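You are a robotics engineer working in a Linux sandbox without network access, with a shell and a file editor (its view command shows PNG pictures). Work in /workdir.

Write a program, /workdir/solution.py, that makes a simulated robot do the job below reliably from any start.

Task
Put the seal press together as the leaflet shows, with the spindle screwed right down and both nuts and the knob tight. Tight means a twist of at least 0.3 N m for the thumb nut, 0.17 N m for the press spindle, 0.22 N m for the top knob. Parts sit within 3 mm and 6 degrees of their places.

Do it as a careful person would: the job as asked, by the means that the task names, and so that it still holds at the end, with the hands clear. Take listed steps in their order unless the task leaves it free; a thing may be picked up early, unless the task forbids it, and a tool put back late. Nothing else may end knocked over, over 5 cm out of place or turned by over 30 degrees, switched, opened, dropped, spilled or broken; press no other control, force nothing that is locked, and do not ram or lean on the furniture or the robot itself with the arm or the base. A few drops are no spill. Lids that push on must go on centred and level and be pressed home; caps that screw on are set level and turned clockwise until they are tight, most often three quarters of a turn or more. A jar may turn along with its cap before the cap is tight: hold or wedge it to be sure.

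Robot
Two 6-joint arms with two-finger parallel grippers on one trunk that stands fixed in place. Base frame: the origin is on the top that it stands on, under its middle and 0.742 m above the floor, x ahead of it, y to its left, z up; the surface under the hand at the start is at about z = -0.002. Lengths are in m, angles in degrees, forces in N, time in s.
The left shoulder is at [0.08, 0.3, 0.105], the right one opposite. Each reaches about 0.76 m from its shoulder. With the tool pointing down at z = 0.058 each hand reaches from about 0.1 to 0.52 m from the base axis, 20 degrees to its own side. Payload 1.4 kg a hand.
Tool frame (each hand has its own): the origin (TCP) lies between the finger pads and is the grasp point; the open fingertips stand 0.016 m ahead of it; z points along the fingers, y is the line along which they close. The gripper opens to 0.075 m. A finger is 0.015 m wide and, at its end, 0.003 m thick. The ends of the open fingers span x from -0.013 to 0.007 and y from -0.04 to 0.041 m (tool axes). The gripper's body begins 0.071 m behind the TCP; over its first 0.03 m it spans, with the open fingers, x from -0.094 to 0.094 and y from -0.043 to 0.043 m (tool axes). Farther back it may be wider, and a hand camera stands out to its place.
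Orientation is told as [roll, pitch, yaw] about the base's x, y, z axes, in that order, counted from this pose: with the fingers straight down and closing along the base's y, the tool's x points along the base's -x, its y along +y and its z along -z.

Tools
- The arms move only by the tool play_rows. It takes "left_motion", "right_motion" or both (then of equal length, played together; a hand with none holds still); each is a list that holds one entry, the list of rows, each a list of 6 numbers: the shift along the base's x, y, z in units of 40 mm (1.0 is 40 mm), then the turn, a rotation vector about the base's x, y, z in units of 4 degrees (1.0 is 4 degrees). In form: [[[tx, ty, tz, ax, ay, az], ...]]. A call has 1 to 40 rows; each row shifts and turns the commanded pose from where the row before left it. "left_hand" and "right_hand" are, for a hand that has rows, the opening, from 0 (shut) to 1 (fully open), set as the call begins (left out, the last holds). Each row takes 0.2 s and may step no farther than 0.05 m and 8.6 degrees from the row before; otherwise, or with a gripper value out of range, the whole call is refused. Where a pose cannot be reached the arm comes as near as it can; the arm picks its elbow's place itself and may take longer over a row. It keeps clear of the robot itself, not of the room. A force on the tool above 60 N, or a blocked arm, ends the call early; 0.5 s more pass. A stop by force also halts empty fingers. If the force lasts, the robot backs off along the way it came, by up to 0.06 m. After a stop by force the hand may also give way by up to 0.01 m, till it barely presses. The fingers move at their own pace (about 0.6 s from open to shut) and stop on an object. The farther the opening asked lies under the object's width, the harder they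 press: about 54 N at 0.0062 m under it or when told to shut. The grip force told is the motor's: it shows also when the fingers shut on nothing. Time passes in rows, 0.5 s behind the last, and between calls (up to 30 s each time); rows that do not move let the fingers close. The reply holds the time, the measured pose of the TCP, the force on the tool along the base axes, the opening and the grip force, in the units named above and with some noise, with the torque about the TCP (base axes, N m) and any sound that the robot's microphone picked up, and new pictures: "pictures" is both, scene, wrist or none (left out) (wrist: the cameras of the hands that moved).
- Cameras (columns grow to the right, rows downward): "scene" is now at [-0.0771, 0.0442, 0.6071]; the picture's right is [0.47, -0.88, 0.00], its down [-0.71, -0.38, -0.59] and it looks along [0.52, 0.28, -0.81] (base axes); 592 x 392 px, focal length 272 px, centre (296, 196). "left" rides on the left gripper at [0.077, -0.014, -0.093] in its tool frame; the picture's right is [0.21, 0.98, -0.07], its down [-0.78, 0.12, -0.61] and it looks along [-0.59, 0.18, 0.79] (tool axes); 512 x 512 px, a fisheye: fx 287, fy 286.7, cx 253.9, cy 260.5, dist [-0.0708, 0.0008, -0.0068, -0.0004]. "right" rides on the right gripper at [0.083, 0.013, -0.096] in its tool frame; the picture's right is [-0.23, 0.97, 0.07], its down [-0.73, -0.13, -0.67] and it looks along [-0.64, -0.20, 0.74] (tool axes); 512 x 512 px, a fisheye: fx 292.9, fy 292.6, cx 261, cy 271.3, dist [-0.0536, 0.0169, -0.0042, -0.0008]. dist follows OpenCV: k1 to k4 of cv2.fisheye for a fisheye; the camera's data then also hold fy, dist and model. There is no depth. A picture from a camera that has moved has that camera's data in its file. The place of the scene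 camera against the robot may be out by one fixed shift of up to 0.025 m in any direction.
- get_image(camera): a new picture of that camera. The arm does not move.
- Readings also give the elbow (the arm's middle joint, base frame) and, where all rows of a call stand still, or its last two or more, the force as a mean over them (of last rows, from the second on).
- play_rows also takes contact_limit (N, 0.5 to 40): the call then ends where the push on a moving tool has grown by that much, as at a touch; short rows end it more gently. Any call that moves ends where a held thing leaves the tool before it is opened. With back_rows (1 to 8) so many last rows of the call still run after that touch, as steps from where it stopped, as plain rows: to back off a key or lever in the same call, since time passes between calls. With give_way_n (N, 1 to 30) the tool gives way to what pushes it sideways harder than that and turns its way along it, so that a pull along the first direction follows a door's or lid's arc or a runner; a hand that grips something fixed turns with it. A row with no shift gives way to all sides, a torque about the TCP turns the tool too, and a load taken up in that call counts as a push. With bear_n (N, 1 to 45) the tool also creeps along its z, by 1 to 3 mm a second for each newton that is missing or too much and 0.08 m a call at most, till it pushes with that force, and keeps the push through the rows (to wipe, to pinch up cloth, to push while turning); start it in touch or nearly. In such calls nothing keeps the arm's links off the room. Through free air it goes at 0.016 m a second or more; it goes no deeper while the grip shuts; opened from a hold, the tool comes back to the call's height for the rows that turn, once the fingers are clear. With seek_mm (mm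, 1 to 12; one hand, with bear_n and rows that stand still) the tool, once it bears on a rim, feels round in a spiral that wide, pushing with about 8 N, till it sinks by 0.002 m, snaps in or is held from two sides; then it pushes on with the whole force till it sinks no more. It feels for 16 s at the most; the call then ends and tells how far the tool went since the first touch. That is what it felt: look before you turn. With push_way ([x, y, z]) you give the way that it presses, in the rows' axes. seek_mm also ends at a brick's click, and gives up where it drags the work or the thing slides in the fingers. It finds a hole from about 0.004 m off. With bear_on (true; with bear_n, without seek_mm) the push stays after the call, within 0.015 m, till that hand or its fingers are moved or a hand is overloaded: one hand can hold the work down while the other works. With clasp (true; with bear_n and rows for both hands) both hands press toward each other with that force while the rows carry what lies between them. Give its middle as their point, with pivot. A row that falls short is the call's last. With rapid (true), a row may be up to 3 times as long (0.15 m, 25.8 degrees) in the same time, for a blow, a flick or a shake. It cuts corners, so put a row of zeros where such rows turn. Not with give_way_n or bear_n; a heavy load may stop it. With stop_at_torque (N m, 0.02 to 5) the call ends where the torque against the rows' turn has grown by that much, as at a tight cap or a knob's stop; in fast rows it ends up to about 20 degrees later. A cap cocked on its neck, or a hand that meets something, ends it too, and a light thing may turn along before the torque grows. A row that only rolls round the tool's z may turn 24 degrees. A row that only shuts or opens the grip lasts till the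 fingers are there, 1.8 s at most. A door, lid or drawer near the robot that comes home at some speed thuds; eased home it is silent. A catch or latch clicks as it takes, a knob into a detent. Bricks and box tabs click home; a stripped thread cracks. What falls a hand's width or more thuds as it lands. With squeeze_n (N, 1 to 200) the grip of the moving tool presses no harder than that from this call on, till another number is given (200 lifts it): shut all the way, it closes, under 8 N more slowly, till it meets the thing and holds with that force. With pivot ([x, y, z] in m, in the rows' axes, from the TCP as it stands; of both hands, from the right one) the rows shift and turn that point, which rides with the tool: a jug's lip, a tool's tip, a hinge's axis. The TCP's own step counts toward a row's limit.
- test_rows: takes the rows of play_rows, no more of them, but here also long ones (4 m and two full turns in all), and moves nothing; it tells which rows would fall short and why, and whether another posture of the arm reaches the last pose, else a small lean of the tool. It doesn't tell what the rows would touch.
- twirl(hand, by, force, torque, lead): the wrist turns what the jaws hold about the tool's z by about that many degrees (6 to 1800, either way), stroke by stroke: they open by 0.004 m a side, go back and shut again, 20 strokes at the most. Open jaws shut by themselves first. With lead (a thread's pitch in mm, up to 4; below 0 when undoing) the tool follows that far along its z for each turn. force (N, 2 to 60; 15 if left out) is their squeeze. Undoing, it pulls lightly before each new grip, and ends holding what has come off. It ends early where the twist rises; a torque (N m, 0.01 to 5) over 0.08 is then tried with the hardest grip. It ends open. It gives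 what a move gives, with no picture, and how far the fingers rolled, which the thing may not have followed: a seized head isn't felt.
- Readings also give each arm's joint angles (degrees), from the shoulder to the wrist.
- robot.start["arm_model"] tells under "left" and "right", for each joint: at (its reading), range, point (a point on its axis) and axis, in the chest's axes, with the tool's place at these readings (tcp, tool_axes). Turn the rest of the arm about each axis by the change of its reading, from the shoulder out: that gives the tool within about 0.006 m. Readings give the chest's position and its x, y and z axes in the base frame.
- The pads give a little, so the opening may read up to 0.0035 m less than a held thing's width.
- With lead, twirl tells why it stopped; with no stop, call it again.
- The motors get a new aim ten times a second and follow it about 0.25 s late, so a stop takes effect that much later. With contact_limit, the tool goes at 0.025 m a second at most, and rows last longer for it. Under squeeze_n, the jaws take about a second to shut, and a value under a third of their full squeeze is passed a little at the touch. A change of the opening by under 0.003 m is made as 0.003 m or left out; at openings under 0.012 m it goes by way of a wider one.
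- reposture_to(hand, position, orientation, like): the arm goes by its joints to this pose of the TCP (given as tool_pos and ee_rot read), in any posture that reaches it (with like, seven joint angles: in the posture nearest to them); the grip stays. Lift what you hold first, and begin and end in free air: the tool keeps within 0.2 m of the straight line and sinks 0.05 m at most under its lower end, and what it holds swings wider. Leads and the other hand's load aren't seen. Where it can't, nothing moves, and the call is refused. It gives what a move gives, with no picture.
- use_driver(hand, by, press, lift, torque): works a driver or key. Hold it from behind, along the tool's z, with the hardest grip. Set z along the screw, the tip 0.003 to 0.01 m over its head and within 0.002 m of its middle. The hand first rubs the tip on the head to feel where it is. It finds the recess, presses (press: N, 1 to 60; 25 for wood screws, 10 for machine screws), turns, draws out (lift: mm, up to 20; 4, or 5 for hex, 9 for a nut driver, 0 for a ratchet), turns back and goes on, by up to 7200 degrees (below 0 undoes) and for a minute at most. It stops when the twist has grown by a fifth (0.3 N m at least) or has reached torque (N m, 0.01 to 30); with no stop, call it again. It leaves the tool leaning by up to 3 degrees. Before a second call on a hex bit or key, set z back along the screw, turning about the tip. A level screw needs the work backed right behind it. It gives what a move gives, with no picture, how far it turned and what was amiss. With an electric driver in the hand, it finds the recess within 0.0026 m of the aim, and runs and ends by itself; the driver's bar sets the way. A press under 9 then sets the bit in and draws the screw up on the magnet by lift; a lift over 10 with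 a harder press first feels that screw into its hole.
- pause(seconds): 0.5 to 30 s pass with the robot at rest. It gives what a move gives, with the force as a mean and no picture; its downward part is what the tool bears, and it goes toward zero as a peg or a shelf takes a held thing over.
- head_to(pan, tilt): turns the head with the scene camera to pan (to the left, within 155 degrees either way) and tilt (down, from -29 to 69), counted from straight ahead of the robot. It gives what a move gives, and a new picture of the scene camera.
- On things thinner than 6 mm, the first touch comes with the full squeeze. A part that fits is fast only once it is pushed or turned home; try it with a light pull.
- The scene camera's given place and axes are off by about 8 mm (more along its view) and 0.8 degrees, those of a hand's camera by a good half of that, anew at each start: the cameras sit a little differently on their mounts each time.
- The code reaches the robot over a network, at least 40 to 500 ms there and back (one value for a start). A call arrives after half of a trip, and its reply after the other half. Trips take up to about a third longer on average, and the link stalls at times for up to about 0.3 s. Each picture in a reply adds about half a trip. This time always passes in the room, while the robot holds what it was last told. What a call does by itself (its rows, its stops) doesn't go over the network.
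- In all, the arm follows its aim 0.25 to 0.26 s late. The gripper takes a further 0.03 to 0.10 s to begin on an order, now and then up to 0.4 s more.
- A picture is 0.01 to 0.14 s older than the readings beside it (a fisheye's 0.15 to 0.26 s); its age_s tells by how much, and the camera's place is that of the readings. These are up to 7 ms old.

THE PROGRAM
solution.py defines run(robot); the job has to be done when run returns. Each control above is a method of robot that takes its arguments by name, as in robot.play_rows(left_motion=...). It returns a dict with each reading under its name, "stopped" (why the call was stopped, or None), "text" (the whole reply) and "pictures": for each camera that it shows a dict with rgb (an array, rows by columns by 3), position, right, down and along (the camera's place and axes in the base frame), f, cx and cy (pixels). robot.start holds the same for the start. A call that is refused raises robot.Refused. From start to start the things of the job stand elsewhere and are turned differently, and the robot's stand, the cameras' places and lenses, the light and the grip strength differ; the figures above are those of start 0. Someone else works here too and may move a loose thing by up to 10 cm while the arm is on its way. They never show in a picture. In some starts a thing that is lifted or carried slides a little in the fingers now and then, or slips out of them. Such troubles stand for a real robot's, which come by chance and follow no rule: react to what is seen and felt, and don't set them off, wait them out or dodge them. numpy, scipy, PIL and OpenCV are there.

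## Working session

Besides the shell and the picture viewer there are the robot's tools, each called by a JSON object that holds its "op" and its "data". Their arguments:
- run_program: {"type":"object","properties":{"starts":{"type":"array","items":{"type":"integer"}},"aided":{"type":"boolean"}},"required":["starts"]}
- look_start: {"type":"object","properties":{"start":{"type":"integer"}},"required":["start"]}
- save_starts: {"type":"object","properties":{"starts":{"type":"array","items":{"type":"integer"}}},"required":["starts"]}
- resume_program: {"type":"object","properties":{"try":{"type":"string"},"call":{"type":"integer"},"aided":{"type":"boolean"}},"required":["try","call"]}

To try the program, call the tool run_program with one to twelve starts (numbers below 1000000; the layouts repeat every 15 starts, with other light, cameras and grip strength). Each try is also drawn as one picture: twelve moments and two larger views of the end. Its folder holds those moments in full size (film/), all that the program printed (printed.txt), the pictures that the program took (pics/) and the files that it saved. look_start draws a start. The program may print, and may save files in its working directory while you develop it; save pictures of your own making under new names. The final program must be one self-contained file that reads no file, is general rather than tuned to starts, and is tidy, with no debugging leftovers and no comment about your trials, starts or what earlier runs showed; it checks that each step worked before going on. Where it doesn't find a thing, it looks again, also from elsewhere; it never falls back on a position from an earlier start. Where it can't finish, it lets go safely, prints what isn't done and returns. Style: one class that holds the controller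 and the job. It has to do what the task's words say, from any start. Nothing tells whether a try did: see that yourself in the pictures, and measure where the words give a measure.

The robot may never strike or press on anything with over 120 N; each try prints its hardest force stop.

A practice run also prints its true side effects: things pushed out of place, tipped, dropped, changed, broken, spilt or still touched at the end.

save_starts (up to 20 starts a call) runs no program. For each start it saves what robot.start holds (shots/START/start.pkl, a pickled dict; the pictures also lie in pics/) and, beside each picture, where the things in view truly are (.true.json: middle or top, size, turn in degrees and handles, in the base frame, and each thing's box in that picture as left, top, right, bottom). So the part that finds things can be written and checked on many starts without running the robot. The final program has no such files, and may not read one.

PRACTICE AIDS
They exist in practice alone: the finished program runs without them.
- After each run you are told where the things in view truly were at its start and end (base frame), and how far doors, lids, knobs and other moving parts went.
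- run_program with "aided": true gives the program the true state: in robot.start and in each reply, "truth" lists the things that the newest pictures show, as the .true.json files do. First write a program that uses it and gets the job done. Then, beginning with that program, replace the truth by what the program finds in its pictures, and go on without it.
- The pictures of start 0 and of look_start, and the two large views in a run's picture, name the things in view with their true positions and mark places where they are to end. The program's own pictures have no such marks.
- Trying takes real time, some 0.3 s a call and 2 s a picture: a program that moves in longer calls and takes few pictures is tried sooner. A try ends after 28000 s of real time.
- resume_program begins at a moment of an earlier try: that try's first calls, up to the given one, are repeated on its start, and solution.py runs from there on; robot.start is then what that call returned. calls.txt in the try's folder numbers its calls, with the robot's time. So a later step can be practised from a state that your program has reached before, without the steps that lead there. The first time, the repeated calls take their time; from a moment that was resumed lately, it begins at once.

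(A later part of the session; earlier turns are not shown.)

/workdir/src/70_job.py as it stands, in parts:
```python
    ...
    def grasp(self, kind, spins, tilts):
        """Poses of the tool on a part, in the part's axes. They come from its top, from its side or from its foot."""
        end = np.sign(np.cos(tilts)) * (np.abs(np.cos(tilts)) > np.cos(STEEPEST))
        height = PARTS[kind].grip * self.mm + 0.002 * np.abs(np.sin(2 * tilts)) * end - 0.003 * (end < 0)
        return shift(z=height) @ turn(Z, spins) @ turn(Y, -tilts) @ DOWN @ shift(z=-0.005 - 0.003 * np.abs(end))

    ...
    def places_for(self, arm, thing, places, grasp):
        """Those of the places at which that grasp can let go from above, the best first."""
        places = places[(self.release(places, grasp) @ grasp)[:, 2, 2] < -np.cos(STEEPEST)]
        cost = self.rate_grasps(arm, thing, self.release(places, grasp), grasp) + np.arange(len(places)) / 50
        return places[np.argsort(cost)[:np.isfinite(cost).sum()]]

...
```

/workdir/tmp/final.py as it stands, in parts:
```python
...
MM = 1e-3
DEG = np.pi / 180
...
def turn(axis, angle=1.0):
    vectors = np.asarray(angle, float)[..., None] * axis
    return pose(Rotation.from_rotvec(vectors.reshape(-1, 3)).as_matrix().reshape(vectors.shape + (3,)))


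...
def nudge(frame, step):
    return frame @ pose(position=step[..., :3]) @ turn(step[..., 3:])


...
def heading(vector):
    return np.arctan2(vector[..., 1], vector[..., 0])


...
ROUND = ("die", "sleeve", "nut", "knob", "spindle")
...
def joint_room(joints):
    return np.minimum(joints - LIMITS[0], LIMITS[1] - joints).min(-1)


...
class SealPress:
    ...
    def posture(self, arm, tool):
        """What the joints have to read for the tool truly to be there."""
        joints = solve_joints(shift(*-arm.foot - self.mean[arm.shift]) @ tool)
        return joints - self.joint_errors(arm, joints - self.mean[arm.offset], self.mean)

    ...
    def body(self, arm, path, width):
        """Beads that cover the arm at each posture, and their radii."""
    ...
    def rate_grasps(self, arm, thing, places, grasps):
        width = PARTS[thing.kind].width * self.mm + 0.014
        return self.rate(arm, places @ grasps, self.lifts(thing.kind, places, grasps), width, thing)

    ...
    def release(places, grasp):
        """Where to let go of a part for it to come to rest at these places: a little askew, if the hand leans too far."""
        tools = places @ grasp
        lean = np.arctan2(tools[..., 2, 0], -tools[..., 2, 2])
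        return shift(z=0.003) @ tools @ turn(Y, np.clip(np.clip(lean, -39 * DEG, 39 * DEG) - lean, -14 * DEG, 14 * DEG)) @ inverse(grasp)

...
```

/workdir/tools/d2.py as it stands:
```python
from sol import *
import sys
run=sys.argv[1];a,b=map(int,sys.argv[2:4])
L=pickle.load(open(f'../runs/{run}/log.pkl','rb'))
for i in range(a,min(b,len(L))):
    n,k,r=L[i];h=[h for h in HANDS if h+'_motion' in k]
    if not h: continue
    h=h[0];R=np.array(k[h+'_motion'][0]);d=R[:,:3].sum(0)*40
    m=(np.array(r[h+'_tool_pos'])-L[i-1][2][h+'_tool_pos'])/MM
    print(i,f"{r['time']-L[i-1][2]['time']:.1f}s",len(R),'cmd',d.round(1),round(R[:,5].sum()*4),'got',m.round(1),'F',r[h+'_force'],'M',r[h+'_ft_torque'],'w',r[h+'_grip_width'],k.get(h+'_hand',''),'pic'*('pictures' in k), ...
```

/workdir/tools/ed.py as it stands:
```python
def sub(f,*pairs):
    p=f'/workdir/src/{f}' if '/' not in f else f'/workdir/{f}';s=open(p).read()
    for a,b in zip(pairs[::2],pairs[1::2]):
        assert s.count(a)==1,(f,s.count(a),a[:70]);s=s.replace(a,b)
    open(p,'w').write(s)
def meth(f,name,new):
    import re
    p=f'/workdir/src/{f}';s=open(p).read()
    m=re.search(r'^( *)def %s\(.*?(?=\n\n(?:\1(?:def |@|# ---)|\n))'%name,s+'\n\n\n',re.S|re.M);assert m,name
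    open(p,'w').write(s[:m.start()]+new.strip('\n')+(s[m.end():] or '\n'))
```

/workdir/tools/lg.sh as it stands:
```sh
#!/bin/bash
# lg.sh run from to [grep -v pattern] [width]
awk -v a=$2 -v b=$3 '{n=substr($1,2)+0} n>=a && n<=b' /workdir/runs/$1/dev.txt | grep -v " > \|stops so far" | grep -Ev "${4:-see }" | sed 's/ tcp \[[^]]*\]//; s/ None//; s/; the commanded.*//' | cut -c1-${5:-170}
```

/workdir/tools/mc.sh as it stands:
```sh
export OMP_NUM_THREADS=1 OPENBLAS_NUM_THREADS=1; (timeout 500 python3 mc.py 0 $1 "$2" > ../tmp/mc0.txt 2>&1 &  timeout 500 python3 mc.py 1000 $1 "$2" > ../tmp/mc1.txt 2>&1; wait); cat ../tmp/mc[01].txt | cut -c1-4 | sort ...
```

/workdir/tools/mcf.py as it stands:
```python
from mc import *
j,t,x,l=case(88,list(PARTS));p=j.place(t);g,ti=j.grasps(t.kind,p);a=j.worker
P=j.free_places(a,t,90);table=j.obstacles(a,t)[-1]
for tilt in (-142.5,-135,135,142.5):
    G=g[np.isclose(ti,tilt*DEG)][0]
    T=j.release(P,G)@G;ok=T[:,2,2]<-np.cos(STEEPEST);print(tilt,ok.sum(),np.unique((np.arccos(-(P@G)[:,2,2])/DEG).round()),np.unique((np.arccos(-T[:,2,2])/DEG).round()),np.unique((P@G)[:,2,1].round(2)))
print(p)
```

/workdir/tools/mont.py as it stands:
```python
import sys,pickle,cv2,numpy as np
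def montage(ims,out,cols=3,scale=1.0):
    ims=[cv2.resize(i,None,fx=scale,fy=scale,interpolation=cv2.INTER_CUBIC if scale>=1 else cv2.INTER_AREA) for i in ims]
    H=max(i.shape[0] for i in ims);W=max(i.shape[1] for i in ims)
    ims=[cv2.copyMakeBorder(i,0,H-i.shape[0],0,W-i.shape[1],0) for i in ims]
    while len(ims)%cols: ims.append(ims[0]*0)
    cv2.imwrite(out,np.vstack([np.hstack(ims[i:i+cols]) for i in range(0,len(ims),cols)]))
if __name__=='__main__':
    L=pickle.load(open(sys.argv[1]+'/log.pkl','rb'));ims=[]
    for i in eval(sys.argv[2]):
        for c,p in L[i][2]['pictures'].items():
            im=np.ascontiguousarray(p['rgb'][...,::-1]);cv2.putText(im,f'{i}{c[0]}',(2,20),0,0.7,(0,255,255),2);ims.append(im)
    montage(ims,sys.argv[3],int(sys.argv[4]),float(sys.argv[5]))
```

```bash
cd /workdir/tools && cat >> mcf.py <<'E'
for tilt in (-142.5,-135):
    G=g[np.isclose(ti,tilt*DEG)][0];T=j.release(P,G)@G
    c=j.rate_grasps(a,t,j.release(P,G),G);low=j.posture(a,T)
    pts,rad=j.body(a,low,.04);z=pts[...,2]-rad-j.mean[j.table_slot][0]-np.minimum(rad-.0025,.008)
    print(tilt,np.isfinite(c).sum(),(joint_room(low)>0).sum(),(z.min(1)/MM)[:5],rad[z.argmin(1)][:5],z.argmin(1)[:5],len(rad),(T[:3,2,3]-j.mean[j.table_slot][0])/MM, (nudge(a.lens,j.mean[a.mount])[:3,3]/MM))
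E
python3 mcf.py | tail -2
```

```text
-142.5 23 80 [8.68 8.66 8.57 8.58 8.6 ] [0. 0. 0. 0. 0.] [87 87 87 38 38] 131 [21.78 21.78 21.78] [ 88.81  13.92 -96.74]
-135 25 80 [9.46 9.45 9.36 9.36 9.38] [0. 0. 0. 0. 0.] [87 87 87 38 38] 131 [22.56 22.56 22.56] [ 88.81  13.92 -96.74]
```

```bash
cd /workdir/tools && PYTHONPATH=. python3 - <<'E'
from ed import *
sub('70_job.py','''        places = places[(self.release(places, grasp) @ grasp)''','''        places = places @ turn(Z, -heading(grasp[:, 2]) * (thing.kind in ROUND))
        places = places[(self.release(places, grasp) @ grasp)''')
E
cd ..; ./build.sh; cd tools; ./mc.sh 300 "" 220 12
```

```text
      2 FAIL
    598 ok #
plate is out of reach #201 42 plate face 0 at [ 719. -466.] b [-426. -113.] r 0.68 | shove [26. 30.] e0 tilt 45 fork, shove [26. 30.] e0 tilt 55 fork 2s
fly arm can't be taken #1152 31 fly arm face 0 at [351. 152.] b [ 243. -203.] r 0.33 | shove [ 29. -28.] e0 tilt 35 flat, shove [-29. 28.] e0 tilt 22 flat, shove [ 29. -28.] e0 tilt 35 flat, shove [-29. 28.] e0 
```

{"op": "run_program", "data": {"starts": [33,35,37,41,42,43,44,45,46,47,48,50], "aided": true}}

```text
start 33: the program ran to its end; ended at 1327 s after 680 calls; force stops 0; side effects: none; picture: runs/019_start33/film.png
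truly, at the start (base frame, m): counter die middle [0.211, -0.237, 0.007], turned -135.0 degrees; spring sleeve middle [0.346, -0.497, 0.015], turned 87.0 degrees; spring sleeve middle [0.163, 0.009, 0.015], turned -61.0 degrees; die plate middle [0.43, -0.106, 0.015], turned -154.0 degrees; press bridge middle [0.222, 0.254, 0.009], turned -57.0 degrees; fly arm middle [0.49, -0.261, 0.011], turned -96.0 degrees; thumb nut middle [0.314, 0.162, 0.006], turned -79.0 degrees; thumb nut middle [0.191, -0.397, 0.006], turned -86.0 degrees; press spindle middle [0.327, -0.386, 0.013], turned 143.0 degrees; top knob middle [0.086, 0.015, 0.012], turned 138.0 degrees; spindle block middle [0.37, -0.282, 0.015], turned -81.0 degrees; leaflet middle [0.622, -0.007, 0.122], turned -84.0 degrees
truly, at the end (base frame, m): counter die middle [0.309, -0.097, 0.023], turned -116.0 degrees; spring sleeve middle [0.304, -0.033, 0.038], turned 179.0 degrees; spring sleeve middle [0.316, -0.161, 0.038], turned 155.0 degrees; die plate middle [0.31, -0.097, 0.058], turned -84.0 degrees; press bridge middle [0.311, -0.096, 0.096], turned -85.0 degrees; fly arm middle [0.311, -0.096, 0.143], turned -110.0 degrees; thumb nut middle [0.316, -0.161, 0.111], turned 25.0 degrees; thumb nut middle [0.304, -0.033, 0.111], turned -179.0 degrees; press spindle middle [0.311, -0.096, 0.112], turned 161.0 degrees; top knob middle [0.311, -0.096, 0.153], turned -138.0 degrees; spindle block middle [0.37, -0.282, 0.015], turned -81.0 degrees
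Trouble: the right arm did not arrive (None).
The seal press is put together.

start 35: the program ran to its end; ended at 1448 s after 782 calls; force stops 0; side effects: none; picture: runs/019_start35/film.png
truly, at the start (base frame, m): counter die middle [0.387, -0.062, 0.003], turned 96.0 degrees; spring sleeve middle [0.611, -0.351, 0.011], turned 87.0 degrees; spring sleeve middle [0.348, 0.103, 0.011], turned 4.0 degrees; die plate middle [0.212, -0.172, 0.011], turned -55.0 degrees; press bridge middle [0.235, 0.207, 0.005], turned 44.0 degrees; fly arm middle [0.516, -0.134, 0.008], turned -43.0 degrees; thumb nut middle [0.408, -0.155, 0.002], turned -49.0 degrees; thumb nut middle [0.353, -0.292, 0.002], turned -6.0 degrees; press spindle middle [0.446, -0.263, 0.033], turned 62.0 degrees; top knob middle [0.239, 0.016, 0.008], turned 142.0 degrees; spindle block middle [0.446, -0.263, 0.012], turned -39.0 degrees; leaflet middle [0.54, 0.13, 0.121], turned -52.0 degrees
truly, at the end (base frame, m): counter die middle [0.31, -0.131, 0.019], turned 91.0 degrees; spring sleeve middle [0.272, -0.082, 0.033], turned 146.0 degrees; spring sleeve middle [0.349, -0.179, 0.033], turned 77.0 degrees; die plate middle [0.31, -0.13, 0.053], turned 129.0 degrees; press bridge middle [0.311, -0.131, 0.088], turned -52.0 degrees; fly arm middle [0.311, -0.131, 0.133], turned 123.0 degrees; thumb nut middle [0.349, -0.178, 0.103], turned -19.0 degrees; thumb nut middle [0.272, -0.083, 0.103], turned -7.0 degrees; press spindle middle [0.311, -0.131, 0.104], turned -57.0 degrees; top knob middle [0.311, -0.131, 0.144], turned 83.0 degrees; spindle block middle [0.447, -0.263, 0.012], turned -39.0 degrees
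Trouble: the nut is not in the fingers.
Trouble: the right arm did not arrive (stopped in row 8 (right hand): the held thing left the tool; the commanded pose is now the measured one).
Trouble: the nut does not catch its thread.
The seal press is put together.

start 37: the program ran to its end; ended at 1370 s after 702 calls; force stops 0; side effects: none; picture: runs/019_start37/film.png
truly, at the start (base frame, m): counter die middle [0.469, -0.339, 0.007], turned -168.0 degrees; spring sleeve middle [0.114, -0.125, 0.015], turned 160.0 degrees; spring sleeve middle [0.714, -0.287, 0.015], turned -159.0 degrees; die plate middle [0.148, 0.004, 0.015], turned -56.0 degrees; press bridge middle [0.224, 0.128, 0.009], turned -61.0 degrees; fly arm middle [0.27, -0.292, 0.011], turned -52.0 degrees; thumb nut middle [0.295, -0.194, 0.006], turned -138.0 degrees; thumb nut middle [0.449, -0.117, 0.006], turned 138.0 degrees; press spindle middle [0.536, -0.175, 0.014], turned -16.0 degrees; top knob middle [0.324, -0.031, 0.012], turned 123.0 degrees; spindle block middle [0.505, -0.255, 0.016], turned -47.0 degrees; leaflet middle [0.62, 0.058, 0.126], turned -46.0 degrees
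truly, at the end (base frame, m): counter die middle [0.338, -0.14, 0.023], turned -87.0 degrees; spring sleeve middle [0.385, -0.183, 0.038], turned 109.0 degrees; spring sleeve middle [0.292, -0.097, 0.038], turned -144.0 degrees; die plate middle [0.339, -0.141, 0.058], turned 137.0 degrees; press bridge middle [0.339, -0.14, 0.095], turned 138.0 degrees; fly arm middle [0.339, -0.14, 0.141], turned 148.0 degrees; thumb nut middle [0.385, -0.183, 0.11], turned -108.0 degrees; thumb nut middle [0.292, -0.098, 0.11], turned -133.0 degrees; press spindle middle [0.339, -0.14, 0.111], turned -32.0 degrees; top knob middle [0.339, -0.14, 0.152], turned 78.0 degrees; spindle block middle [0.505, -0.255, 0.016], turned -47.0 degrees
The seal press is put together.

start 41: the program ran to its end; ended at 1782 s after 952 calls; force stops 0; side effects: none; picture: runs/019_start41/film.png
truly, at the start (base frame, m): counter die middle [0.524, -0.326, 0.009], turned 15.0 degrees; spring sleeve middle [0.133, -0.016, 0.017], turned 29.0 degrees; spring sleeve middle [0.669, -0.254, 0.017], turned 30.0 degrees; die plate middle [0.308, 0.097, 0.017], turned 152.0 degrees; press bridge middle [0.115, -0.135, 0.011], turned 148.0 degrees; fly arm middle [0.468, -0.057, 0.014], turned 168.0 degrees; thumb nut middle [0.192, 0.053, 0.008], turned 45.0 degrees; thumb nut middle [0.571, -0.267, 0.008], turned -21.0 degrees; press spindle middle [0.596, -0.141, 0.016], turned 15.0 degrees; top knob middle [0.246, 0.244, 0.014], turned -96.0 degrees; spindle block middle [0.494, -0.224, 0.018], turned -17.0 degrees; leaflet middle [0.553, 0.114, 0.134], turned -42.0 degrees
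truly, at the end (base frame, m): counter die middle [0.338, -0.132, 0.026], turned 61.0 degrees; spring sleeve middle [0.387, -0.174, 0.04], turned -39.0 degrees; spring sleeve middle [0.289, -0.091, 0.04], turned 56.0 degrees; die plate middle [0.338, -0.134, 0.061], turned -41.0 degrees; press bridge middle [0.337, -0.133, 0.099], turned -41.0 degrees; fly arm middle [0.337, -0.132, 0.146], turned 151.0 degrees; thumb nut middle [0.387, -0.175, 0.114], turned -133.0 degrees; thumb nut middle [0.289, -0.091, 0.114], turned 6.0 degrees; press spindle middle [0.337, -0.133, 0.115], turned 61.0 degrees; top knob middle [0.337, -0.133, 0.157], turned -44.0 degrees; spindle block middle [0.494, -0.224, 0.018], turned -17.0 degrees
Trouble: the right arm did not arrive (None).
Trouble: the right arm did not arrive (None).
Trouble: the right arm did not arrive (None).
Trouble: the right arm did not arrive (None).
Trouble: the right arm did not arrive (None).
Trouble: the right arm did not arrive (None).
Trouble: the right arm did not arrive (None).
Trouble: the right arm did not arrive (None).
The seal press is put together.

start 42: the program ran to its end; ended at 1555 s after 685 calls; force stops 0; side effects: none; picture: runs/019_start42/film.png
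truly, at the start (base frame, m): counter die middle [0.521, -0.504, 0.005], turned 30.0 degrees; spring sleeve middle [0.174, 0.084, 0.013], turned -28.0 degrees; die plate middle [0.448, -0.115, 0.013], turned -54.0 degrees; press bridge middle [0.165, -0.096, 0.007], turned -152.0 degrees; fly arm middle [0.738, -0.32, 0.01], turned -104.0 degrees; thumb nut middle [0.258, -0.364, 0.004], turned 70.0 degrees; thumb nut middle [0.07, 0.048, 0.004], turned -2.0 degrees; press spindle middle [0.514, -0.43, 0.012], turned -81.0 degrees; top knob middle [0.256, 0.004, 0.01], turned 149.0 degrees; spindle block middle [0.533, -0.35, 0.014], turned -73.0 degrees; leaflet middle [0.587, -0.007, 0.133], turned -54.0 degrees
truly, at the end (base frame, m): counter die middle [0.355, -0.209, 0.021], turned 74.0 degrees; spring sleeve middle [0.316, -0.163, 0.035], turned 167.0 degrees; spring sleeve middle [0.394, -0.258, 0.035], turned -116.0 degrees; die plate middle [0.514, -0.139, 0.013], turned -67.0 degrees; press bridge middle [0.165, -0.096, 0.007], turned -152.0 degrees; fly arm middle [0.738, -0.32, 0.01], turned -104.0 degrees; thumb nut middle [0.258, -0.364, 0.004], turned 70.0 degrees; thumb nut middle [0.07, 0.048, 0.004], turned -2.0 degrees; press spindle middle [0.514, -0.43, 0.012], turned -81.0 degrees; top knob middle [0.256, 0.004, 0.01], turned 149.0 degrees; spindle block middle [0.533, -0.35, 0.014], turned -73.0 degrees
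Trouble: the right arm did not arrive (stopped in row 6 (right hand): the held thing left the tool; the commanded pose is now the measured one).
Trouble: the plate is not to be found.
Trouble: the plate is not to be found.
Trouble: the plate is not to be found.
Trouble: the plate is not to be found.
Trouble: the plate is not to be found.
Trouble: the plate is not to be found.
Trouble: the plate is not to be found.
Trouble: the plate is not to be found.
Trouble: the plate is not to be found.
Trouble: the plate is not to be found.
Trouble: the plate is not to be found.
Trouble: the plate is not to be found.
Trouble: the plate is not to be found.
Stopped: the plate could not be fitted. Not fitted: plate, bridge, nut, nut, spindle, fly arm, knob

start 43: the program ran to its end; ended at 2157 s after 784 calls; force stops 0; side effects: none; picture: runs/019_start43/film.png
truly, at the start (base frame, m): counter die middle [0.11, 0.085, 0.006], turned -139.0 degrees; spring sleeve middle [0.07, -0.089, 0.014], turned 166.0 degrees; spring sleeve middle [0.486, -0.433, 0.014], turned 65.0 degrees; die plate middle [0.497, -0.27, 0.014], turned -88.0 degrees; press bridge middle [0.316, 0.217, 0.008], turned -145.0 degrees; fly arm middle [0.421, -0.078, 0.011], turned 57.0 degrees; thumb nut middle [0.262, -0.279, 0.005], turned -168.0 degrees; thumb nut middle [0.33, -0.388, 0.005], turned -103.0 degrees; press spindle middle [0.411, -0.215, 0.013], turned 3.0 degrees; top knob middle [0.204, -0.08, 0.011], turned -142.0 degrees; spindle block middle [0.348, -0.308, 0.015], turned 36.0 degrees; leaflet middle [0.654, -0.142, 0.133], turned -85.0 degrees
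truly, at the end (base frame, m): counter die middle [0.297, -0.118, 0.022], turned 157.0 degrees; spring sleeve middle [0.303, -0.18, 0.036], turned 97.0 degrees; spring sleeve middle [0.292, -0.056, 0.036], turned 130.0 degrees; die plate middle [0.403, -0.141, 0.02], turned -82.0 degrees; press bridge middle [0.316, 0.217, 0.008], turned -145.0 degrees; fly arm middle [0.418, -0.078, 0.011], turned 54.0 degrees; thumb nut middle [0.262, -0.279, 0.005], turned -168.0 degrees; thumb nut middle [0.33, -0.388, 0.005], turned -103.0 degrees; press spindle middle [0.411, -0.211, 0.013], turned 91.0 degrees; top knob middle [0.204, -0.08, 0.011], turned -142.0 degrees; spindle block middle [0.348, -0.308, 0.015], turned 36.0 degrees
Trouble: the sleeve is not where it was.
Trouble: the right arm did not arrive (stopped in row 7 (right hand): the held thing left the tool; the commanded pose is now the measured one).
Trouble: the plate is not to be found.
Trouble: the plate is not to be found.
Trouble: the plate is not to be found.
Trouble: the plate is not to be found.
Trouble: the plate is not to be found.
Trouble: the plate is not to be found.
Trouble: the plate is not to be found.
Trouble: the plate is not to be found.
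Trouble: the plate is not to be found.
Trouble: the plate is not to be found.
Trouble: the plate is not to be found.
Trouble: the plate is not to be found.
Trouble: the plate is not to be found.
Stopped: the plate could not be fitted. Not fitted: plate, bridge, nut, nut, spindle, fly arm, knob

start 44: the program ran to its end; ended at 1141 s after 664 calls; force stops 0; side effects: none; picture: runs/019_start44/film.png
truly, at the start (base frame, m): counter die middle [0.171, 0.14, 0.003], turned -99.0 degrees; spring sleeve middle [0.386, -0.004, 0.011], turned 90.0 degrees; spring sleeve middle [0.069, -0.088, 0.011], turned -91.0 degrees; die plate middle [0.555, 0.245, 0.011], turned -116.0 degrees; press bridge middle [0.404, 0.475, 0.005], turned 44.0 degrees; fly arm middle [0.221, -0.136, 0.007], turned -145.0 degrees; thumb nut middle [0.475, 0.094, 0.002], turned -92.0 degrees; thumb nut middle [0.07, 0.127, 0.002], turned -120.0 degrees; press spindle middle [0.28, 0.034, 0.01], turned -72.0 degrees; top knob middle [0.412, 0.295, 0.008], turned -52.0 degrees; leaflet middle [0.543, -0.081, 0.134], turned -139.0 degrees; spindle block middle [0.185, 0.001, 0.011], turned -92.0 degrees
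truly, at the end (base frame, m): counter die middle [0.311, 0.152, 0.019], turned -57.0 degrees; spring sleeve middle [0.265, 0.111, 0.033], turned 84.0 degrees; die plate middle [0.311, 0.151, 0.053], turned 42.0 degrees; press bridge middle [0.311, 0.151, 0.089], turned 41.0 degrees; fly arm middle [0.311, 0.151, 0.134], turned 38.0 degrees; thumb nut middle [0.264, 0.111, 0.104], turned 112.0 degrees; thumb nut middle [0.358, 0.193, 0.104], turned 150.0 degrees; press spindle middle [0.311, 0.151, 0.105], turned -141.0 degrees; top knob middle [0.311, 0.151, 0.145], turned 160.0 degrees; spindle block middle [0.185, 0.001, 0.011], turned -92.0 degrees
Trouble: the fingers met something at the nut.
The seal press is put together.

start 45: the program ran to its end; ended at 2037 s after 1033 calls; force stops 7, the hardest at 74 N; side effects: none; picture: runs/019_start45/film.png
truly, at the start (base frame, m): counter die middle [0.233, 0.085, 0.006], turned -48.0 degrees; spring sleeve middle [0.654, 0.193, 0.014], turned -17.0 degrees; spring sleeve middle [0.098, -0.004, 0.014], turned 104.0 degrees; die plate middle [0.244, 0.224, 0.014], turned 58.0 degrees; press bridge middle [0.612, 0.515, 0.008], turned 173.0 degrees; fly arm middle [0.314, -0.038, 0.01], turned -122.0 degrees; thumb nut middle [0.473, 0.364, 0.005], turned 141.0 degrees; thumb nut middle [0.06, 0.137, 0.005], turned 29.0 degrees; press spindle middle [0.186, 0.02, 0.034], turned -139.0 degrees; top knob middle [0.415, 0.289, 0.011], turned 62.0 degrees; spindle block middle [0.186, 0.02, 0.014], turned -150.0 degrees; leaflet middle [0.685, 0.015, 0.139], turned -132.0 degrees
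truly, at the end (base frame, m): counter die middle [0.37, 0.166, 0.021], turned -45.0 degrees; spring sleeve middle [0.33, 0.125, 0.034], turned -64.0 degrees; spring sleeve middle [0.412, 0.206, 0.034], turned 167.0 degrees; die plate middle [0.37, 0.165, 0.052], turned 45.0 degrees; press bridge middle [0.37, 0.165, 0.086], turned -136.0 degrees; fly arm middle [0.37, 0.165, 0.128], turned -77.0 degrees; thumb nut middle [0.33, 0.126, 0.1], turned 173.0 degrees; thumb nut middle [0.412, 0.206, 0.1], turned 122.0 degrees; press spindle middle [0.37, 0.165, 0.1], turned -78.0 degrees; top knob middle [0.417, 0.288, 0.011], turned 89.0 degrees; spindle block middle [0.187, 0.018, 0.014], turned -151.0 degrees
Trouble: the plate does not go on.
Trouble: the fingers met something at the knob.
Trouble: the fingers met something at the knob.
Trouble: the knob is not where it was.
Trouble: the knob is not where it was.
Trouble: the knob is not where it was.
Trouble: the knob is not where it was.
Trouble: the knob is not where it was.
Trouble: the knob is not where it was.
Trouble: the knob is not where it was.
Trouble: the knob is not where it was.
Trouble: the knob is not where it was.
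Trouble: the knob is not where it was.
Trouble: the knob is not where it was.
Trouble: the knob is not where it was.
Stopped: the knob could not be fitted. Not fitted: knob

start 46: the program ran to its end; ended at 1733 s after 813 calls; force stops 0; side effects: none; picture: runs/019_start46/film.png
truly, at the start (base frame, m): counter die middle [0.079, 0.157, 0.009], turned 40.0 degrees; spring sleeve middle [0.565, -0.179, 0.017], turned 21.0 degrees; spring sleeve middle [0.189, -0.006, 0.017], turned 43.0 degrees; die plate middle [0.686, -0.294, 0.017], turned 41.0 degrees; press bridge middle [0.246, 0.065, 0.011], turned -41.0 degrees; fly arm middle [0.318, -0.29, 0.013], turned -78.0 degrees; thumb nut middle [0.469, -0.275, 0.008], turned -36.0 degrees; thumb nut middle [0.516, -0.345, 0.008], turned -39.0 degrees; press spindle middle [0.518, -0.103, 0.016], turned -153.0 degrees; top knob middle [0.198, -0.162, 0.014], turned -78.0 degrees; spindle block middle [0.556, -0.268, 0.018], turned -26.0 degrees; leaflet middle [0.59, 0.079, 0.141], turned -45.0 degrees
truly, at the end (base frame, m): counter die middle [0.387, -0.164, 0.026], turned -31.0 degrees; spring sleeve middle [0.435, -0.209, 0.041], turned 25.0 degrees; spring sleeve middle [0.338, -0.12, 0.041], turned 110.0 degrees; die plate middle [0.387, -0.164, 0.062], turned -43.0 degrees; press bridge middle [0.387, -0.165, 0.1], turned 137.0 degrees; fly arm middle [0.387, -0.164, 0.149], turned 139.0 degrees; thumb nut middle [0.434, -0.209, 0.116], turned 146.0 degrees; thumb nut middle [0.338, -0.119, 0.116], turned -26.0 degrees; press spindle middle [0.387, -0.165, 0.117], turned 50.0 degrees; top knob middle [0.387, -0.165, 0.16], turned -151.0 degrees; spindle block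 middle [0.556, -0.268, 0.018], turned -26.0 degrees
Trouble: the spindle can't be taken.
Trouble: the spindle can't be taken.
The seal press is put together.

start 47: the program ran to its end; ended at 1245 s after 628 calls; force stops 0; side effects: none; picture: runs/019_start47/film.png
truly, at the start (base frame, m): counter die middle [0.285, -0.45, 0.0], turned -60.0 degrees; spring sleeve middle [0.129, 0.124, 0.008], turned 12.0 degrees; spring sleeve middle [0.202, -0.15, 0.008], turned 24.0 degrees; die plate middle [0.205, 0.199, 0.008], turned -66.0 degrees; press bridge middle [0.407, 0.152, 0.002], turned 68.0 degrees; fly arm middle [0.435, -0.304, 0.004], turned -74.0 degrees; thumb nut middle [0.182, -0.206, -0.001], turned -84.0 degrees; thumb nut middle [0.217, -0.393, -0.001], turned -99.0 degrees; press spindle middle [0.275, -0.291, 0.006], turned 162.0 degrees; top knob middle [0.329, -0.026, 0.005], turned 150.0 degrees; spindle block middle [0.322, -0.36, 0.008], turned -39.0 degrees; leaflet middle [0.59, -0.272, 0.126], turned -86.0 degrees
truly, at the end (base frame, m): counter die middle [0.28, -0.162, 0.016], turned 1.0 degrees; spring sleeve middle [0.281, -0.103, 0.029], turned 12.0 degrees; spring sleeve middle [0.282, -0.224, 0.029], turned -37.0 degrees; die plate middle [0.281, -0.163, 0.049], turned -89.0 degrees; press bridge middle [0.281, -0.162, 0.084], turned 90.0 degrees; fly arm middle [0.281, -0.162, 0.128], turned 50.0 degrees; thumb nut middle [0.281, -0.223, 0.098], turned 49.0 degrees; thumb nut middle [0.281, -0.102, 0.098], turned 177.0 degrees; press spindle middle [0.281, -0.162, 0.099], turned 139.0 degrees; top knob middle [0.281, -0.162, 0.138], turned 165.0 degrees; spindle block middle [0.322, -0.36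, 0.008], turned -39.0 degrees; leaflet middle [0.59, -0.272, 0.126], turned -86.0 degrees
Trouble: the bridge is not where it was.
The seal press is put together.

start 48: the program ran to its end; ended at 1514 s after 758 calls; force stops 0; side effects: none; picture: runs/019_start48/film.png
truly, at the start (base frame, m): counter die middle [0.211, -0.237, 0.007], turned -135.0 degrees; spring sleeve middle [0.346, -0.497, 0.015], turned 87.0 degrees; spring sleeve middle [0.163, 0.009, 0.015], turned -61.0 degrees; die plate middle [0.43, -0.106, 0.015], turned -154.0 degrees; press bridge middle [0.222, 0.254, 0.009], turned -57.0 degrees; fly arm middle [0.49, -0.261, 0.011], turned -96.0 degrees; thumb nut middle [0.314, 0.162, 0.006], turned -79.0 degrees; thumb nut middle [0.191, -0.397, 0.006], turned -86.0 degrees; press spindle middle [0.327, -0.386, 0.013], turned 143.0 degrees; top knob middle [0.086, 0.015, 0.012], turned 138.0 degrees; spindle block middle [0.37, -0.282, 0.015], turned -81.0 degrees; leaflet middle [0.622, -0.007, 0.122], turned -84.0 degrees
truly, at the end (base frame, m): counter die middle [0.309, -0.097, 0.023], turned -106.0 degrees; spring sleeve middle [0.304, -0.033, 0.038], turned 164.0 degrees; spring sleeve middle [0.315, -0.161, 0.038], turned 156.0 degrees; die plate middle [0.31, -0.098, 0.058], turned -84.0 degrees; press bridge middle [0.31, -0.096, 0.096], turned -85.0 degrees; fly arm middle [0.31, -0.097, 0.143], turned -115.0 degrees; thumb nut middle [0.316, -0.161, 0.111], turned 96.0 degrees; thumb nut middle [0.304, -0.033, 0.111], turned -175.0 degrees; press spindle middle [0.31, -0.096, 0.112], turned 155.0 degrees; top knob middle [0.31, -0.096, 0.153], turned -135.0 degrees; spindle block middle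 [0.37, -0.282, 0.015], turned -81.0 degrees
Trouble: the knob is not on its thread.
Trouble: the right arm did not arrive (None).
Trouble: the knob is not to be found.
Trouble: the knob is not on its thread.
Trouble: the right arm did not arrive (None).
Trouble: the knob is not to be found.
The seal press is put together.

start 50: the program ran to its end; ended at 1294 s after 644 calls; force stops 0; side effects: none; picture: runs/019_start50/film.png
truly, at the start (base frame, m): counter die middle [0.387, -0.062, 0.003], turned 96.0 degrees; spring sleeve middle [0.611, -0.351, 0.011], turned 87.0 degrees; spring sleeve middle [0.348, 0.103, 0.011], turned 4.0 degrees; die plate middle [0.212, -0.172, 0.011], turned -55.0 degrees; press bridge middle [0.235, 0.207, 0.005], turned 44.0 degrees; fly arm middle [0.516, -0.134, 0.008], turned -43.0 degrees; thumb nut middle [0.408, -0.155, 0.002], turned -49.0 degrees; thumb nut middle [0.353, -0.292, 0.002], turned -6.0 degrees; press spindle middle [0.446, -0.263, 0.033], turned 62.0 degrees; top knob middle [0.239, 0.016, 0.008], turned 142.0 degrees; spindle block middle [0.446, -0.263, 0.012], turned -39.0 degrees; leaflet middle [0.54, 0.13, 0.121], turned -52.0 degrees
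truly, at the end (base frame, m): counter die middle [0.31, -0.131, 0.019], turned 93.0 degrees; spring sleeve middle [0.272, -0.083, 0.033], turned 141.0 degrees; spring sleeve middle [0.348, -0.179, 0.033], turned 76.0 degrees; die plate middle [0.31, -0.13, 0.053], turned 128.0 degrees; press bridge middle [0.311, -0.131, 0.088], turned -52.0 degrees; fly arm middle [0.311, -0.131, 0.133], turned 126.0 degrees; thumb nut middle [0.349, -0.178, 0.103], turned -119.0 degrees; thumb nut middle [0.272, -0.083, 0.103], turned -8.0 degrees; press spindle middle [0.311, -0.131, 0.104], turned -53.0 degrees; top knob middle [0.311, -0.131, 0.144], turned 96.0 degrees; spindle block middle [0.448, -0.263, 0.012], turned -39.0 degrees
Trouble: the nut is not where it was.
Trouble: the nut is not where it was.
Trouble: the nut is not where it was.
The seal press is put together.
```

```bash
cd /workdir && for s in 42 43; do n=$(grep "left the tool" runs/019_start$s/dev.txt | head -1 | sed 's/^\[\([0-9]*\).*/\1/'); echo "== $s $n"; tools/lg.sh 019_start$s $((n-1)) $((n+12)) "see (base|die|sleeve|nut|knob|block|spindle|fly|bridge)|TROUBLE" 150 | head -16; done;  n=$(grep "met something at the knob" runs/019_start45/dev.txt | head -1 | sed 's/^\[\([0-9]*\).*/\1/'); tools/lg.sh 019_start45 $((n-12)) $((n+36)) "see (base|die|sleeve|nut|plate|block|spindle|fly|bridge|cand)" 170 | head -40
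```

```text
== 42 189
[188 251s]   see plate held OK sc 0.85 sh 0.82 len 780 d 0.14 chi 0 [-0.5 0.2 -0.2 0.2 0.1 -0.] err [3. 1.1 2.7] true [0.447 -0.116 0.042] yaw -54.0 t
[188 251s]  < take w 41.2 F [-0.3 -0.2 -5.2] M [0.04 -0.01 -0.03] part [15.4 -132.3 31.1] tilt [-0.4 -0.9] yaw -3.3 [0.447 -0.116 0.042] yaw -54.0 til
[188 251s] < fetch w 41.2 F [-0.3 -0.2 -5.2] M [0.04 -0.01 -0.03] part [15.4 -132.3 31.1] tilt [-0.4 -0.9] yaw -3.3 [0.447 -0.116 0.042] yaw -54.0 til
[189 253s]  STOPPED play_rows stopped in row 6 (right hand): the held thing left the tool
[191 256s] < let_go w 12.0 F [-2.7 -0.9 -1.8] M [0.02 0.0 0.0]
[191 256s] === MARK recovered cpu 29 wall 323
[197 269s] < height_on_seat w 74.6 F [-3.8 -0.5 -2.3] M [-0.06 -0.03 -0.01] [0.514 -0.139 0.013] yaw -67.0 tilt 180
[199 273s]   not found ['plate']
[199 273s]   see plate no sc 0.09 sh 1.00 len 706 d 0.22 chi -1 [-0. -3. -0.4 -0. 0. 0.1] err [-177.6 -90.3 1.7] true [0.514 -0.139 0.013] yaw -67.0 t
[201 277s]   see cand plate face 0 m -0.00 sc 0.49 col 0.03 sh 0.93 len 406 [468. -160. -2.]
[201 277s]   not found ['plate']
== 43 169
[168 256s]   see plate held OK sc 0.85 sh 0.84 len 846 d 0.14 chi 3 [-1.1 -0.2 0.1 -0.6 0.1 -0.3] err [2.2 1.5 0.5] true [0.497 -0.269 0.044] yaw -88.
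[168 256s]  < take w 41.8 F [1.8 0.1 -5.6] M [0.01 -0.04 0.07] part [-168. -184.4 30.3] tilt [0.7 -0.4] yaw -3.0 [0.497 -0.269 0.044] yaw -88.0 tilt 1
[168 256s] < fetch w 41.8 F [1.8 0.1 -5.6] M [0.01 -0.04 0.07] part [-168. -184.4 30.3] tilt [0.7 -0.4] yaw -3.0 [0.497 -0.269 0.044] yaw -88.0 tilt 1
[169 259s]  STOPPED play_rows stopped in row 7 (right hand): the held thing left the tool
[171 262s] < let_go w 12.0 F [-3.0 -3.4 -2.4] M [0.04 0.01 -0.01]
[171 262s] === MARK recovered cpu 34 wall 295
[171 262s] < height_on_seat w 12.0 F [-3.0 -3.4 -2.4] M [0.04 0.01 -0.01] [0.403 -0.141 0.02] yaw -82.0 tilt 17
[173 265s]   see cand fly arm face 0 m -0.00 sc 0.65 col 0.50 sh 1.00 len 497 [416. -76. 1.]
[173 265s]   see cand plate face 0 m 40.22 sc 0.91 col 0.59 sh 0.93 len 726 [404. -144. -2.]
[173 265s]   FOUND plate False face 0 sc 0.91 col 0.59 len 726 chi 101 [404. -144. 18.] err [1. -3. -5.1] true [0.403 -0.141 0.02] yaw -82.0 tilt 17
[173 265s]   not found ['fly arm' 'plate' 'spindle']
[173 265s]   see plate no sc 0.91 sh 0.93 len 726 d 0.24 chi 101 [-1.2 -6.9 5. -12.3 11. -6.1] err [1. -3. -5.1] true [0.403 -0.141 0.02] yaw -82.0 ti
[175 274s]   see cand fly arm face 0 m 0.00 sc 0.67 col 0.45 sh 1.00 len 378 [416. -76. 1.]
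[175 274s]   see cand plate face 0 m 36.52 sc 0.90 col 0.65 sh 0.90 len 543 [404. -144. -2.]
[175 274s]   FOUND plate False face 0 sc 0.90 col 0.65 len 543 chi 69 [404. -144. 18.] err [1. -3. -5.1] true [0.403 -0.141 0.02] yaw -82.0 tilt 17
[175 274s]   not found ['fly arm' 'plate' 'spindle']
[748 1338s] < height_on_seat 0.0006 w 74.9 F [3.6 -1.0 2.3] M [-0.03 0.05 0.06] [0.371 0.165 0.128] yaw -98.0 tilt 0
[748 1338s] === MARK knob cpu 73 wall 1528
[748 1338s] k 0.9221 table [-0.86] base [370.5 165.42 -1.56] 44.2
[748 1338s] left off [-0.15 -0.09 -0.58 -3.48 0.38 1.07] shift [-14.64 -0.55 2.47] give [0.03 0.12 0.27 1.36] play [0. 0. 0.01 0. 0.04 -0. ] mount [-0.53 -2.58 -3.1 0.18 
[748 1338s] < height_on_seat w 74.9 F [3.6 -1.0 2.3] M [-0.03 0.05 0.06] [0.415 0.289 0.011] yaw 62.0 tilt 0
[750 1343s]   FOUND knob True face 0 sc 0.78 col 0.74 len 128 chi 0 [413. 289. 15.] err [-1.5 -0.3 0.9] true [0.415 0.289 0.011] yaw 62.0 tilt 0
[750 1343s]  < locate w 74.9 F [0.0 -1.0 2.0] M [-0.02 -0.03 -0.04] [0.415 0.289 0.011] yaw 62.0 tilt 0
[753 1352s]    see knob OK sc 0.89 sh 1.00 len 171 d 0.18 chi 1 [0.6 -1.6 -2.1 -0. 0.2 -0.1] err [-1.7 -1.1 0.4] true [0.415 0.289 0.011] yaw 62.0 tilt 0
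[755 1356s]    see knob OK sc 0.91 sh 1.00 len 171 d 0.18 chi 22 [-3.7 -2.6 -7.9 -0.3 0.7 0.] err [-5.3 -1.3 -2.1] true [0.415 0.289 0.011] yaw 62.0 tilt 0
[757 1358s]    see knob OK sc 0.90 sh 1.00 len 175 d 0.18 chi 11 [1. -3. -6.2 -0.3 0.6 -0.1] err [-6. -2.3 -4.] true [0.415 0.289 0.011] yaw 62.0 tilt 0
[759 1361s]    STOPPED play_rows stopped in row 4 (left hand): the force on the tool passed its limit at 74 N (the readings are from after the stop)
[760 1362s] !!! TROUBLE the fingers met something at the knob @ step>fetch>take>seize
[762 1365s] === MARK recovered cpu 76 wall 1560
[762 1365s] < height_on_seat w 51.9 F [0.5 0.9 -3.0] M [-0.1 -0.03 0.06] [0.415 0.289 0.011] yaw 62.0 tilt 0
[764 1370s]   FOUND knob True face 0 sc 0.85 col 0.76 len 149 chi 0 [414. 289. 15.] err [-0.9 -0.2 1.] true [0.415 0.289 0.011] yaw 62.0 tilt 0
[764 1370s]  < locate w 74.9 F [4.8 1.1 1.5] M [-0.02 0.08 -0.02] [0.415 0.289 0.011] yaw 62.0 tilt 0
[767 1379s]    see knob OK sc 0.88 sh 1.00 len 174 d 0.18 chi 4 [-1.7 -3.3 -2.8 -0.2 0.3 -0.1] err [-2.6 -2.1 0.2] true [0.415 0.289 0.011] yaw 62.0 tilt 0
[769 1382s]    see knob OK sc 0.84 sh 1.00 len 180 d 0.18 chi 1 [2.4 -0.4 -0.7 0. 0.2 0.1] err [-1.4 -2.4 0.2] true [0.415 0.289 0.011] yaw 62.0 tilt 0
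[771 1385s]    see knob OK sc 0.85 sh 1.00 len 190 d 0.17 chi 0 [0.1 0.8 0.2 -0.1 0.1 -0.5] err [-1.2 -1.8 0.2] true [0.415 0.289 0.011] yaw 62.0 tilt 0
[774 1389s] !!! TROUBLE the fingers met something at the knob @ step>fetch>take>seize
[776 1392s] === MARK recovered cpu 79 wall 1596
[776 1392s] < height_on_seat w 53.0 F [0.0 0.6 -2.6] M [0.01 -0.06 -0.04] [0.417 0.288 0.011] yaw 89.0 tilt 68
[778 1396s]   not found ['knob']
[778 1396s]   see knob no sc 0.44 sh 1.00 len 133 d 0.24 chi -1 [1.5 -0.5 -0.5 0. 0. -0.1] err [-3.2 -0.8 0.2] true [0.417 0.288 0.011] yaw 89.0 tilt 68
[780 1402s]   not found ['knob']
[782 1407s]   not found ['knob']
[784 1411s]   not found ['knob']
[786 1417s]   FOUND knob True face 90 sc 0.82 col 0.77 len 112 chi 4 [420. 290. 13.] err [-0. 0.6 1.5] true [0.417 0.288 0.011] yaw 89.0 tilt 68
[788 1424s]   not found ['knob']
[788 1424s]   see knob OK sc 0.95 sh 1.00 len 57 d 0.22 chi 5 [2.3 -1.7 -1.4 -6.1 -1.4 0.4] err [-0.6 -0. -0.3] true [0.417 0.288 0.011] yaw 89.0 tilt 68
[788 1424s]  < locate w 74.9 F [-2.4 -0.7 0.0] M [0.04 -0.04 -0.04] [0.417 0.288 0.011] yaw 89.0 tilt 68
[788 1424s]  < staging (left,[-5. 0. 15.5],[378.8 326.7 12.3]) w 74.9 F [-2.4 -0.7 0.0] M [0.04 -0.04 -0.04] [0.417 0.288 0.011] yaw 89.0 tilt 68
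[790 1431s]  see knob OK sc 0.60 sh 1.00 len 138 d 0.21 chi 1 [0.6 -0.7 -0.4 -2.5 -0.7 0.1] err [-0.6 -0.1 -0.4] true [0.417 0.288 0.011] yaw 89.0 tilt 68
[793 1435s]    see knob no sc 0.52 sh 1.00 len 185 d 0.16 chi -1 [-0.8 -0.9 -1.4 -3.9 -0.1 0.] err [-0.7 -0.1 -0.5] true [0.417 0.288 0.011] yaw 89.0 tilt 68
[793 1435s] !!! TROUBLE the knob is not where it was @ step>fetch>take>seize
[795 1438s] === MARK recovered cpu 93 wall 1642
[795 1438s] < height_on_seat w 74.9 F [0.5 0.4 -2.6] M [-0.07 -0.05 -0.03] [0.417 0.288 0.011] yaw 89.0 tilt 68
```

```bash
cd /workdir/tools && python3 d2.py 019_start45 749 776 | cut -c1-125; python3 show.py 019_start45 "[750,753,757,771,778,793]" 0.8 - 3
```

```text
749 4.2s 14 cmd [ 39.9 120.8 -72.3] 45 got [ 44.  121.8 -69. ] F [0.7, -0.3, 1.5] M [-0.03, -0.05, -0.03] w 0.0749 1.0  yaw 2
750 1.0s 1 cmd [0. 0. 0.] 0 got [-0.4  0.  -0.2] F [0.0, -1.0, 2.0] M [-0.02, -0.03, -0.04] w 0.0749  pic yaw 24.1 []
751 6.9s 17 cmd [ -5.6   3.4 -51.2] -62 got [ -6.8   9.3 -50.7] F [0.8, 3.0, 1.9] M [-0.1, 0.09, -0.01] w 0.0745 1.0  yaw -38
752 1.6s 4 cmd [-2.8 -7.9 -3.4] 1 got [ 1.3 -2.9 -1.2] F [0.2, 11.8, 10.9] M [-1.28, 0.17, -0.38] w 0.0741   yaw -37.7 []
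753 1.0s 1 cmd [0. 0. 0.] 0 got [0.3 0.  0. ] F [0.2, 10.9, 9.5] M [-1.26, 0.15, -0.39] w 0.0741  pic yaw -37.6 []
754 2.1s 5 cmd [ -2.   -6.2 -13.4] 0 got [-2.1 -2.1 -6.8] F [-5.2, 23.7, 28.9] M [-3.2, 0.18, -0.91] w 0.0733   yaw -37.2 [62
755 1.0s 1 cmd [0. 0. 0.] 0 got [ 0.1 -0.1  0.2] F [-3.7, 23.2, 28.3] M [-3.18, 0.19, -0.86] w 0.0733  pic yaw -37.2 [62.0]
756 1.9s 5 cmd [ -5.7  -4.4 -11.1] 0 got [ 0.3 -2.4 -2.9] F [-8.2, 34.4, 47.1] M [-4.8, 0.33, -1.35] w 0.0725   yaw -37.0 [62
757 1.0s 1 cmd [0. 0. 0.] 0 got [ 0.2 -0.3 -0.1] F [-9.8, 34.1, 47.6] M [-4.83, 0.27, -1.4] w 0.0725  pic yaw -37.1 [62.0]
758 1.4s 1 cmd [0. 0. 0.] 0 got [-10.4 -14.1  -3.3] F [-6.9, 23.2, 42.0] M [-3.29, -0.38, -0.84] w 0.0398 0.5434685655555008 
759 1.3s 6 cmd [ -2.8  -3.5 -30.9] 0 got [3.5 1.  6. ] F [-3.1, 9.4, 16.0] M [-1.23, 0.1, -0.21] w 0.0402   yaw -35.3 [62.0]
760 1.0s 1 cmd [0. 0. 0.] 0 got [-0.1 -0.1  0.1] F [-3.9, 9.6, 17.9] M [-1.43, -0.01, -0.31] w 0.0402   yaw -35.2 [62.0]
761 1.2s 1 cmd [0. 0. 0.] 0 got [4.1 4.9 0.6] F [-4.0, 12.1, 16.6] M [-1.63, 0.1, -0.36] w 0.0515 0.696  yaw -35.6 [62.0]
762 1.8s 5 cmd [ 2.6  7.6 44.9] -1 got [-3.5  1.4 33.8] F [0.5, 0.9, -3.0] M [-0.1, -0.03, 0.06] w 0.0519   yaw -36.3 []
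763 3.5s 13 cmd [50.4 -2.5 16.5] 39 got [43.3 -2.8 18. ] F [4.7, -0.2, 0.5] M [-0.05, 0.07, -0.03] w 0.0749 1.0  yaw -1.1 []
764 1.0s 1 cmd [0. 0. 0.] 0 got [ 2.8 -0.2  0.1] F [4.8, 1.1, 1.5] M [-0.02, 0.08, -0.02] w 0.0749  pic yaw -1.1 []
765 6.7s 16 cmd [-37.5   9.5 -45.6] -26 got [-35.1  18.8 -39. ] F [-1.6, 8.2, 13.6] M [-1.14, 0.44, -0.22] w 0.0741 1.0  yaw 
766 1.6s 4 cmd [ -5.1 -11.6  -7.3] 2 got [ 4.7 -0.4 -3.2] F [3.1, 18.5, 23.7] M [-2.21, 0.94, -0.58] w 0.0733   yaw -28.9 []
767 0.9s 1 cmd [0. 0. 0.] 0 got [ 5.5  1.  -0.3] F [3.0, 19.0, 20.7] M [-2.17, 0.81, -0.48] w 0.0733  pic yaw -29.0 []
768 2.0s 5 cmd [-10.4 -13.  -15.9] 0 got [-22.3 -11.2 -20.6] F [-4.7, 17.1, 11.6] M [-2.08, -0.55, 0.08] w 0.0737   yaw -25.7
769 1.0s 1 cmd [0. 0. 0.] 0 got [ 0.  -0.1 -0.1] F [-4.3, 16.9, 11.0] M [-2.02, -0.51, 0.12] w 0.0737  pic yaw -25.6 [62.0]
770 2.1s 6 cmd [ 8.3 -3.   5.2] -2 got [11.6 -7.7  3.7] F [2.0, 8.5, 4.8] M [-0.44, 0.08, 0.05] w 0.0745   yaw -27.6 [62.0]
771 1.0s 1 cmd [0. 0. 0.] 0 got [ 0.1  0.  -0.2] F [-0.9, 7.5, 4.0] M [-0.43, 0.06, 0.07] w 0.0745  pic yaw -27.6 [62.0]
772 1.3s 1 cmd [0. 0. 0.] 0 got [ -2.2 -12.6  -0.9] F [2.9, 1.3, 5.0] M [0.17, -0.03, -0.02] w 0.0413 0.5435215497471684  yaw
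773 1.6s 4 cmd [  0.5   9.4 -19. ] -1 got [  7.4   7.5 -12.9] F [-1.2, 4.0, 18.0] M [-0.43, -0.13, -0.07] w 0.041   yaw -28.2
774 0.9s 1 cmd [0. 0. 0.] 0 got [0. 0. 0.] F [-1.7, 4.8, 17.5] M [-0.45, -0.09, -0.04] w 0.041   yaw -28.2 [89.0]
775 1.2s 1 cmd [0. 0. 0.] 0 got [2.4 4.4 0.4] F [1.1, 5.1, 18.8] M [-0.48, 0.05, -0.01] w 0.0523 0.7066666666666668  yaw -28.
```

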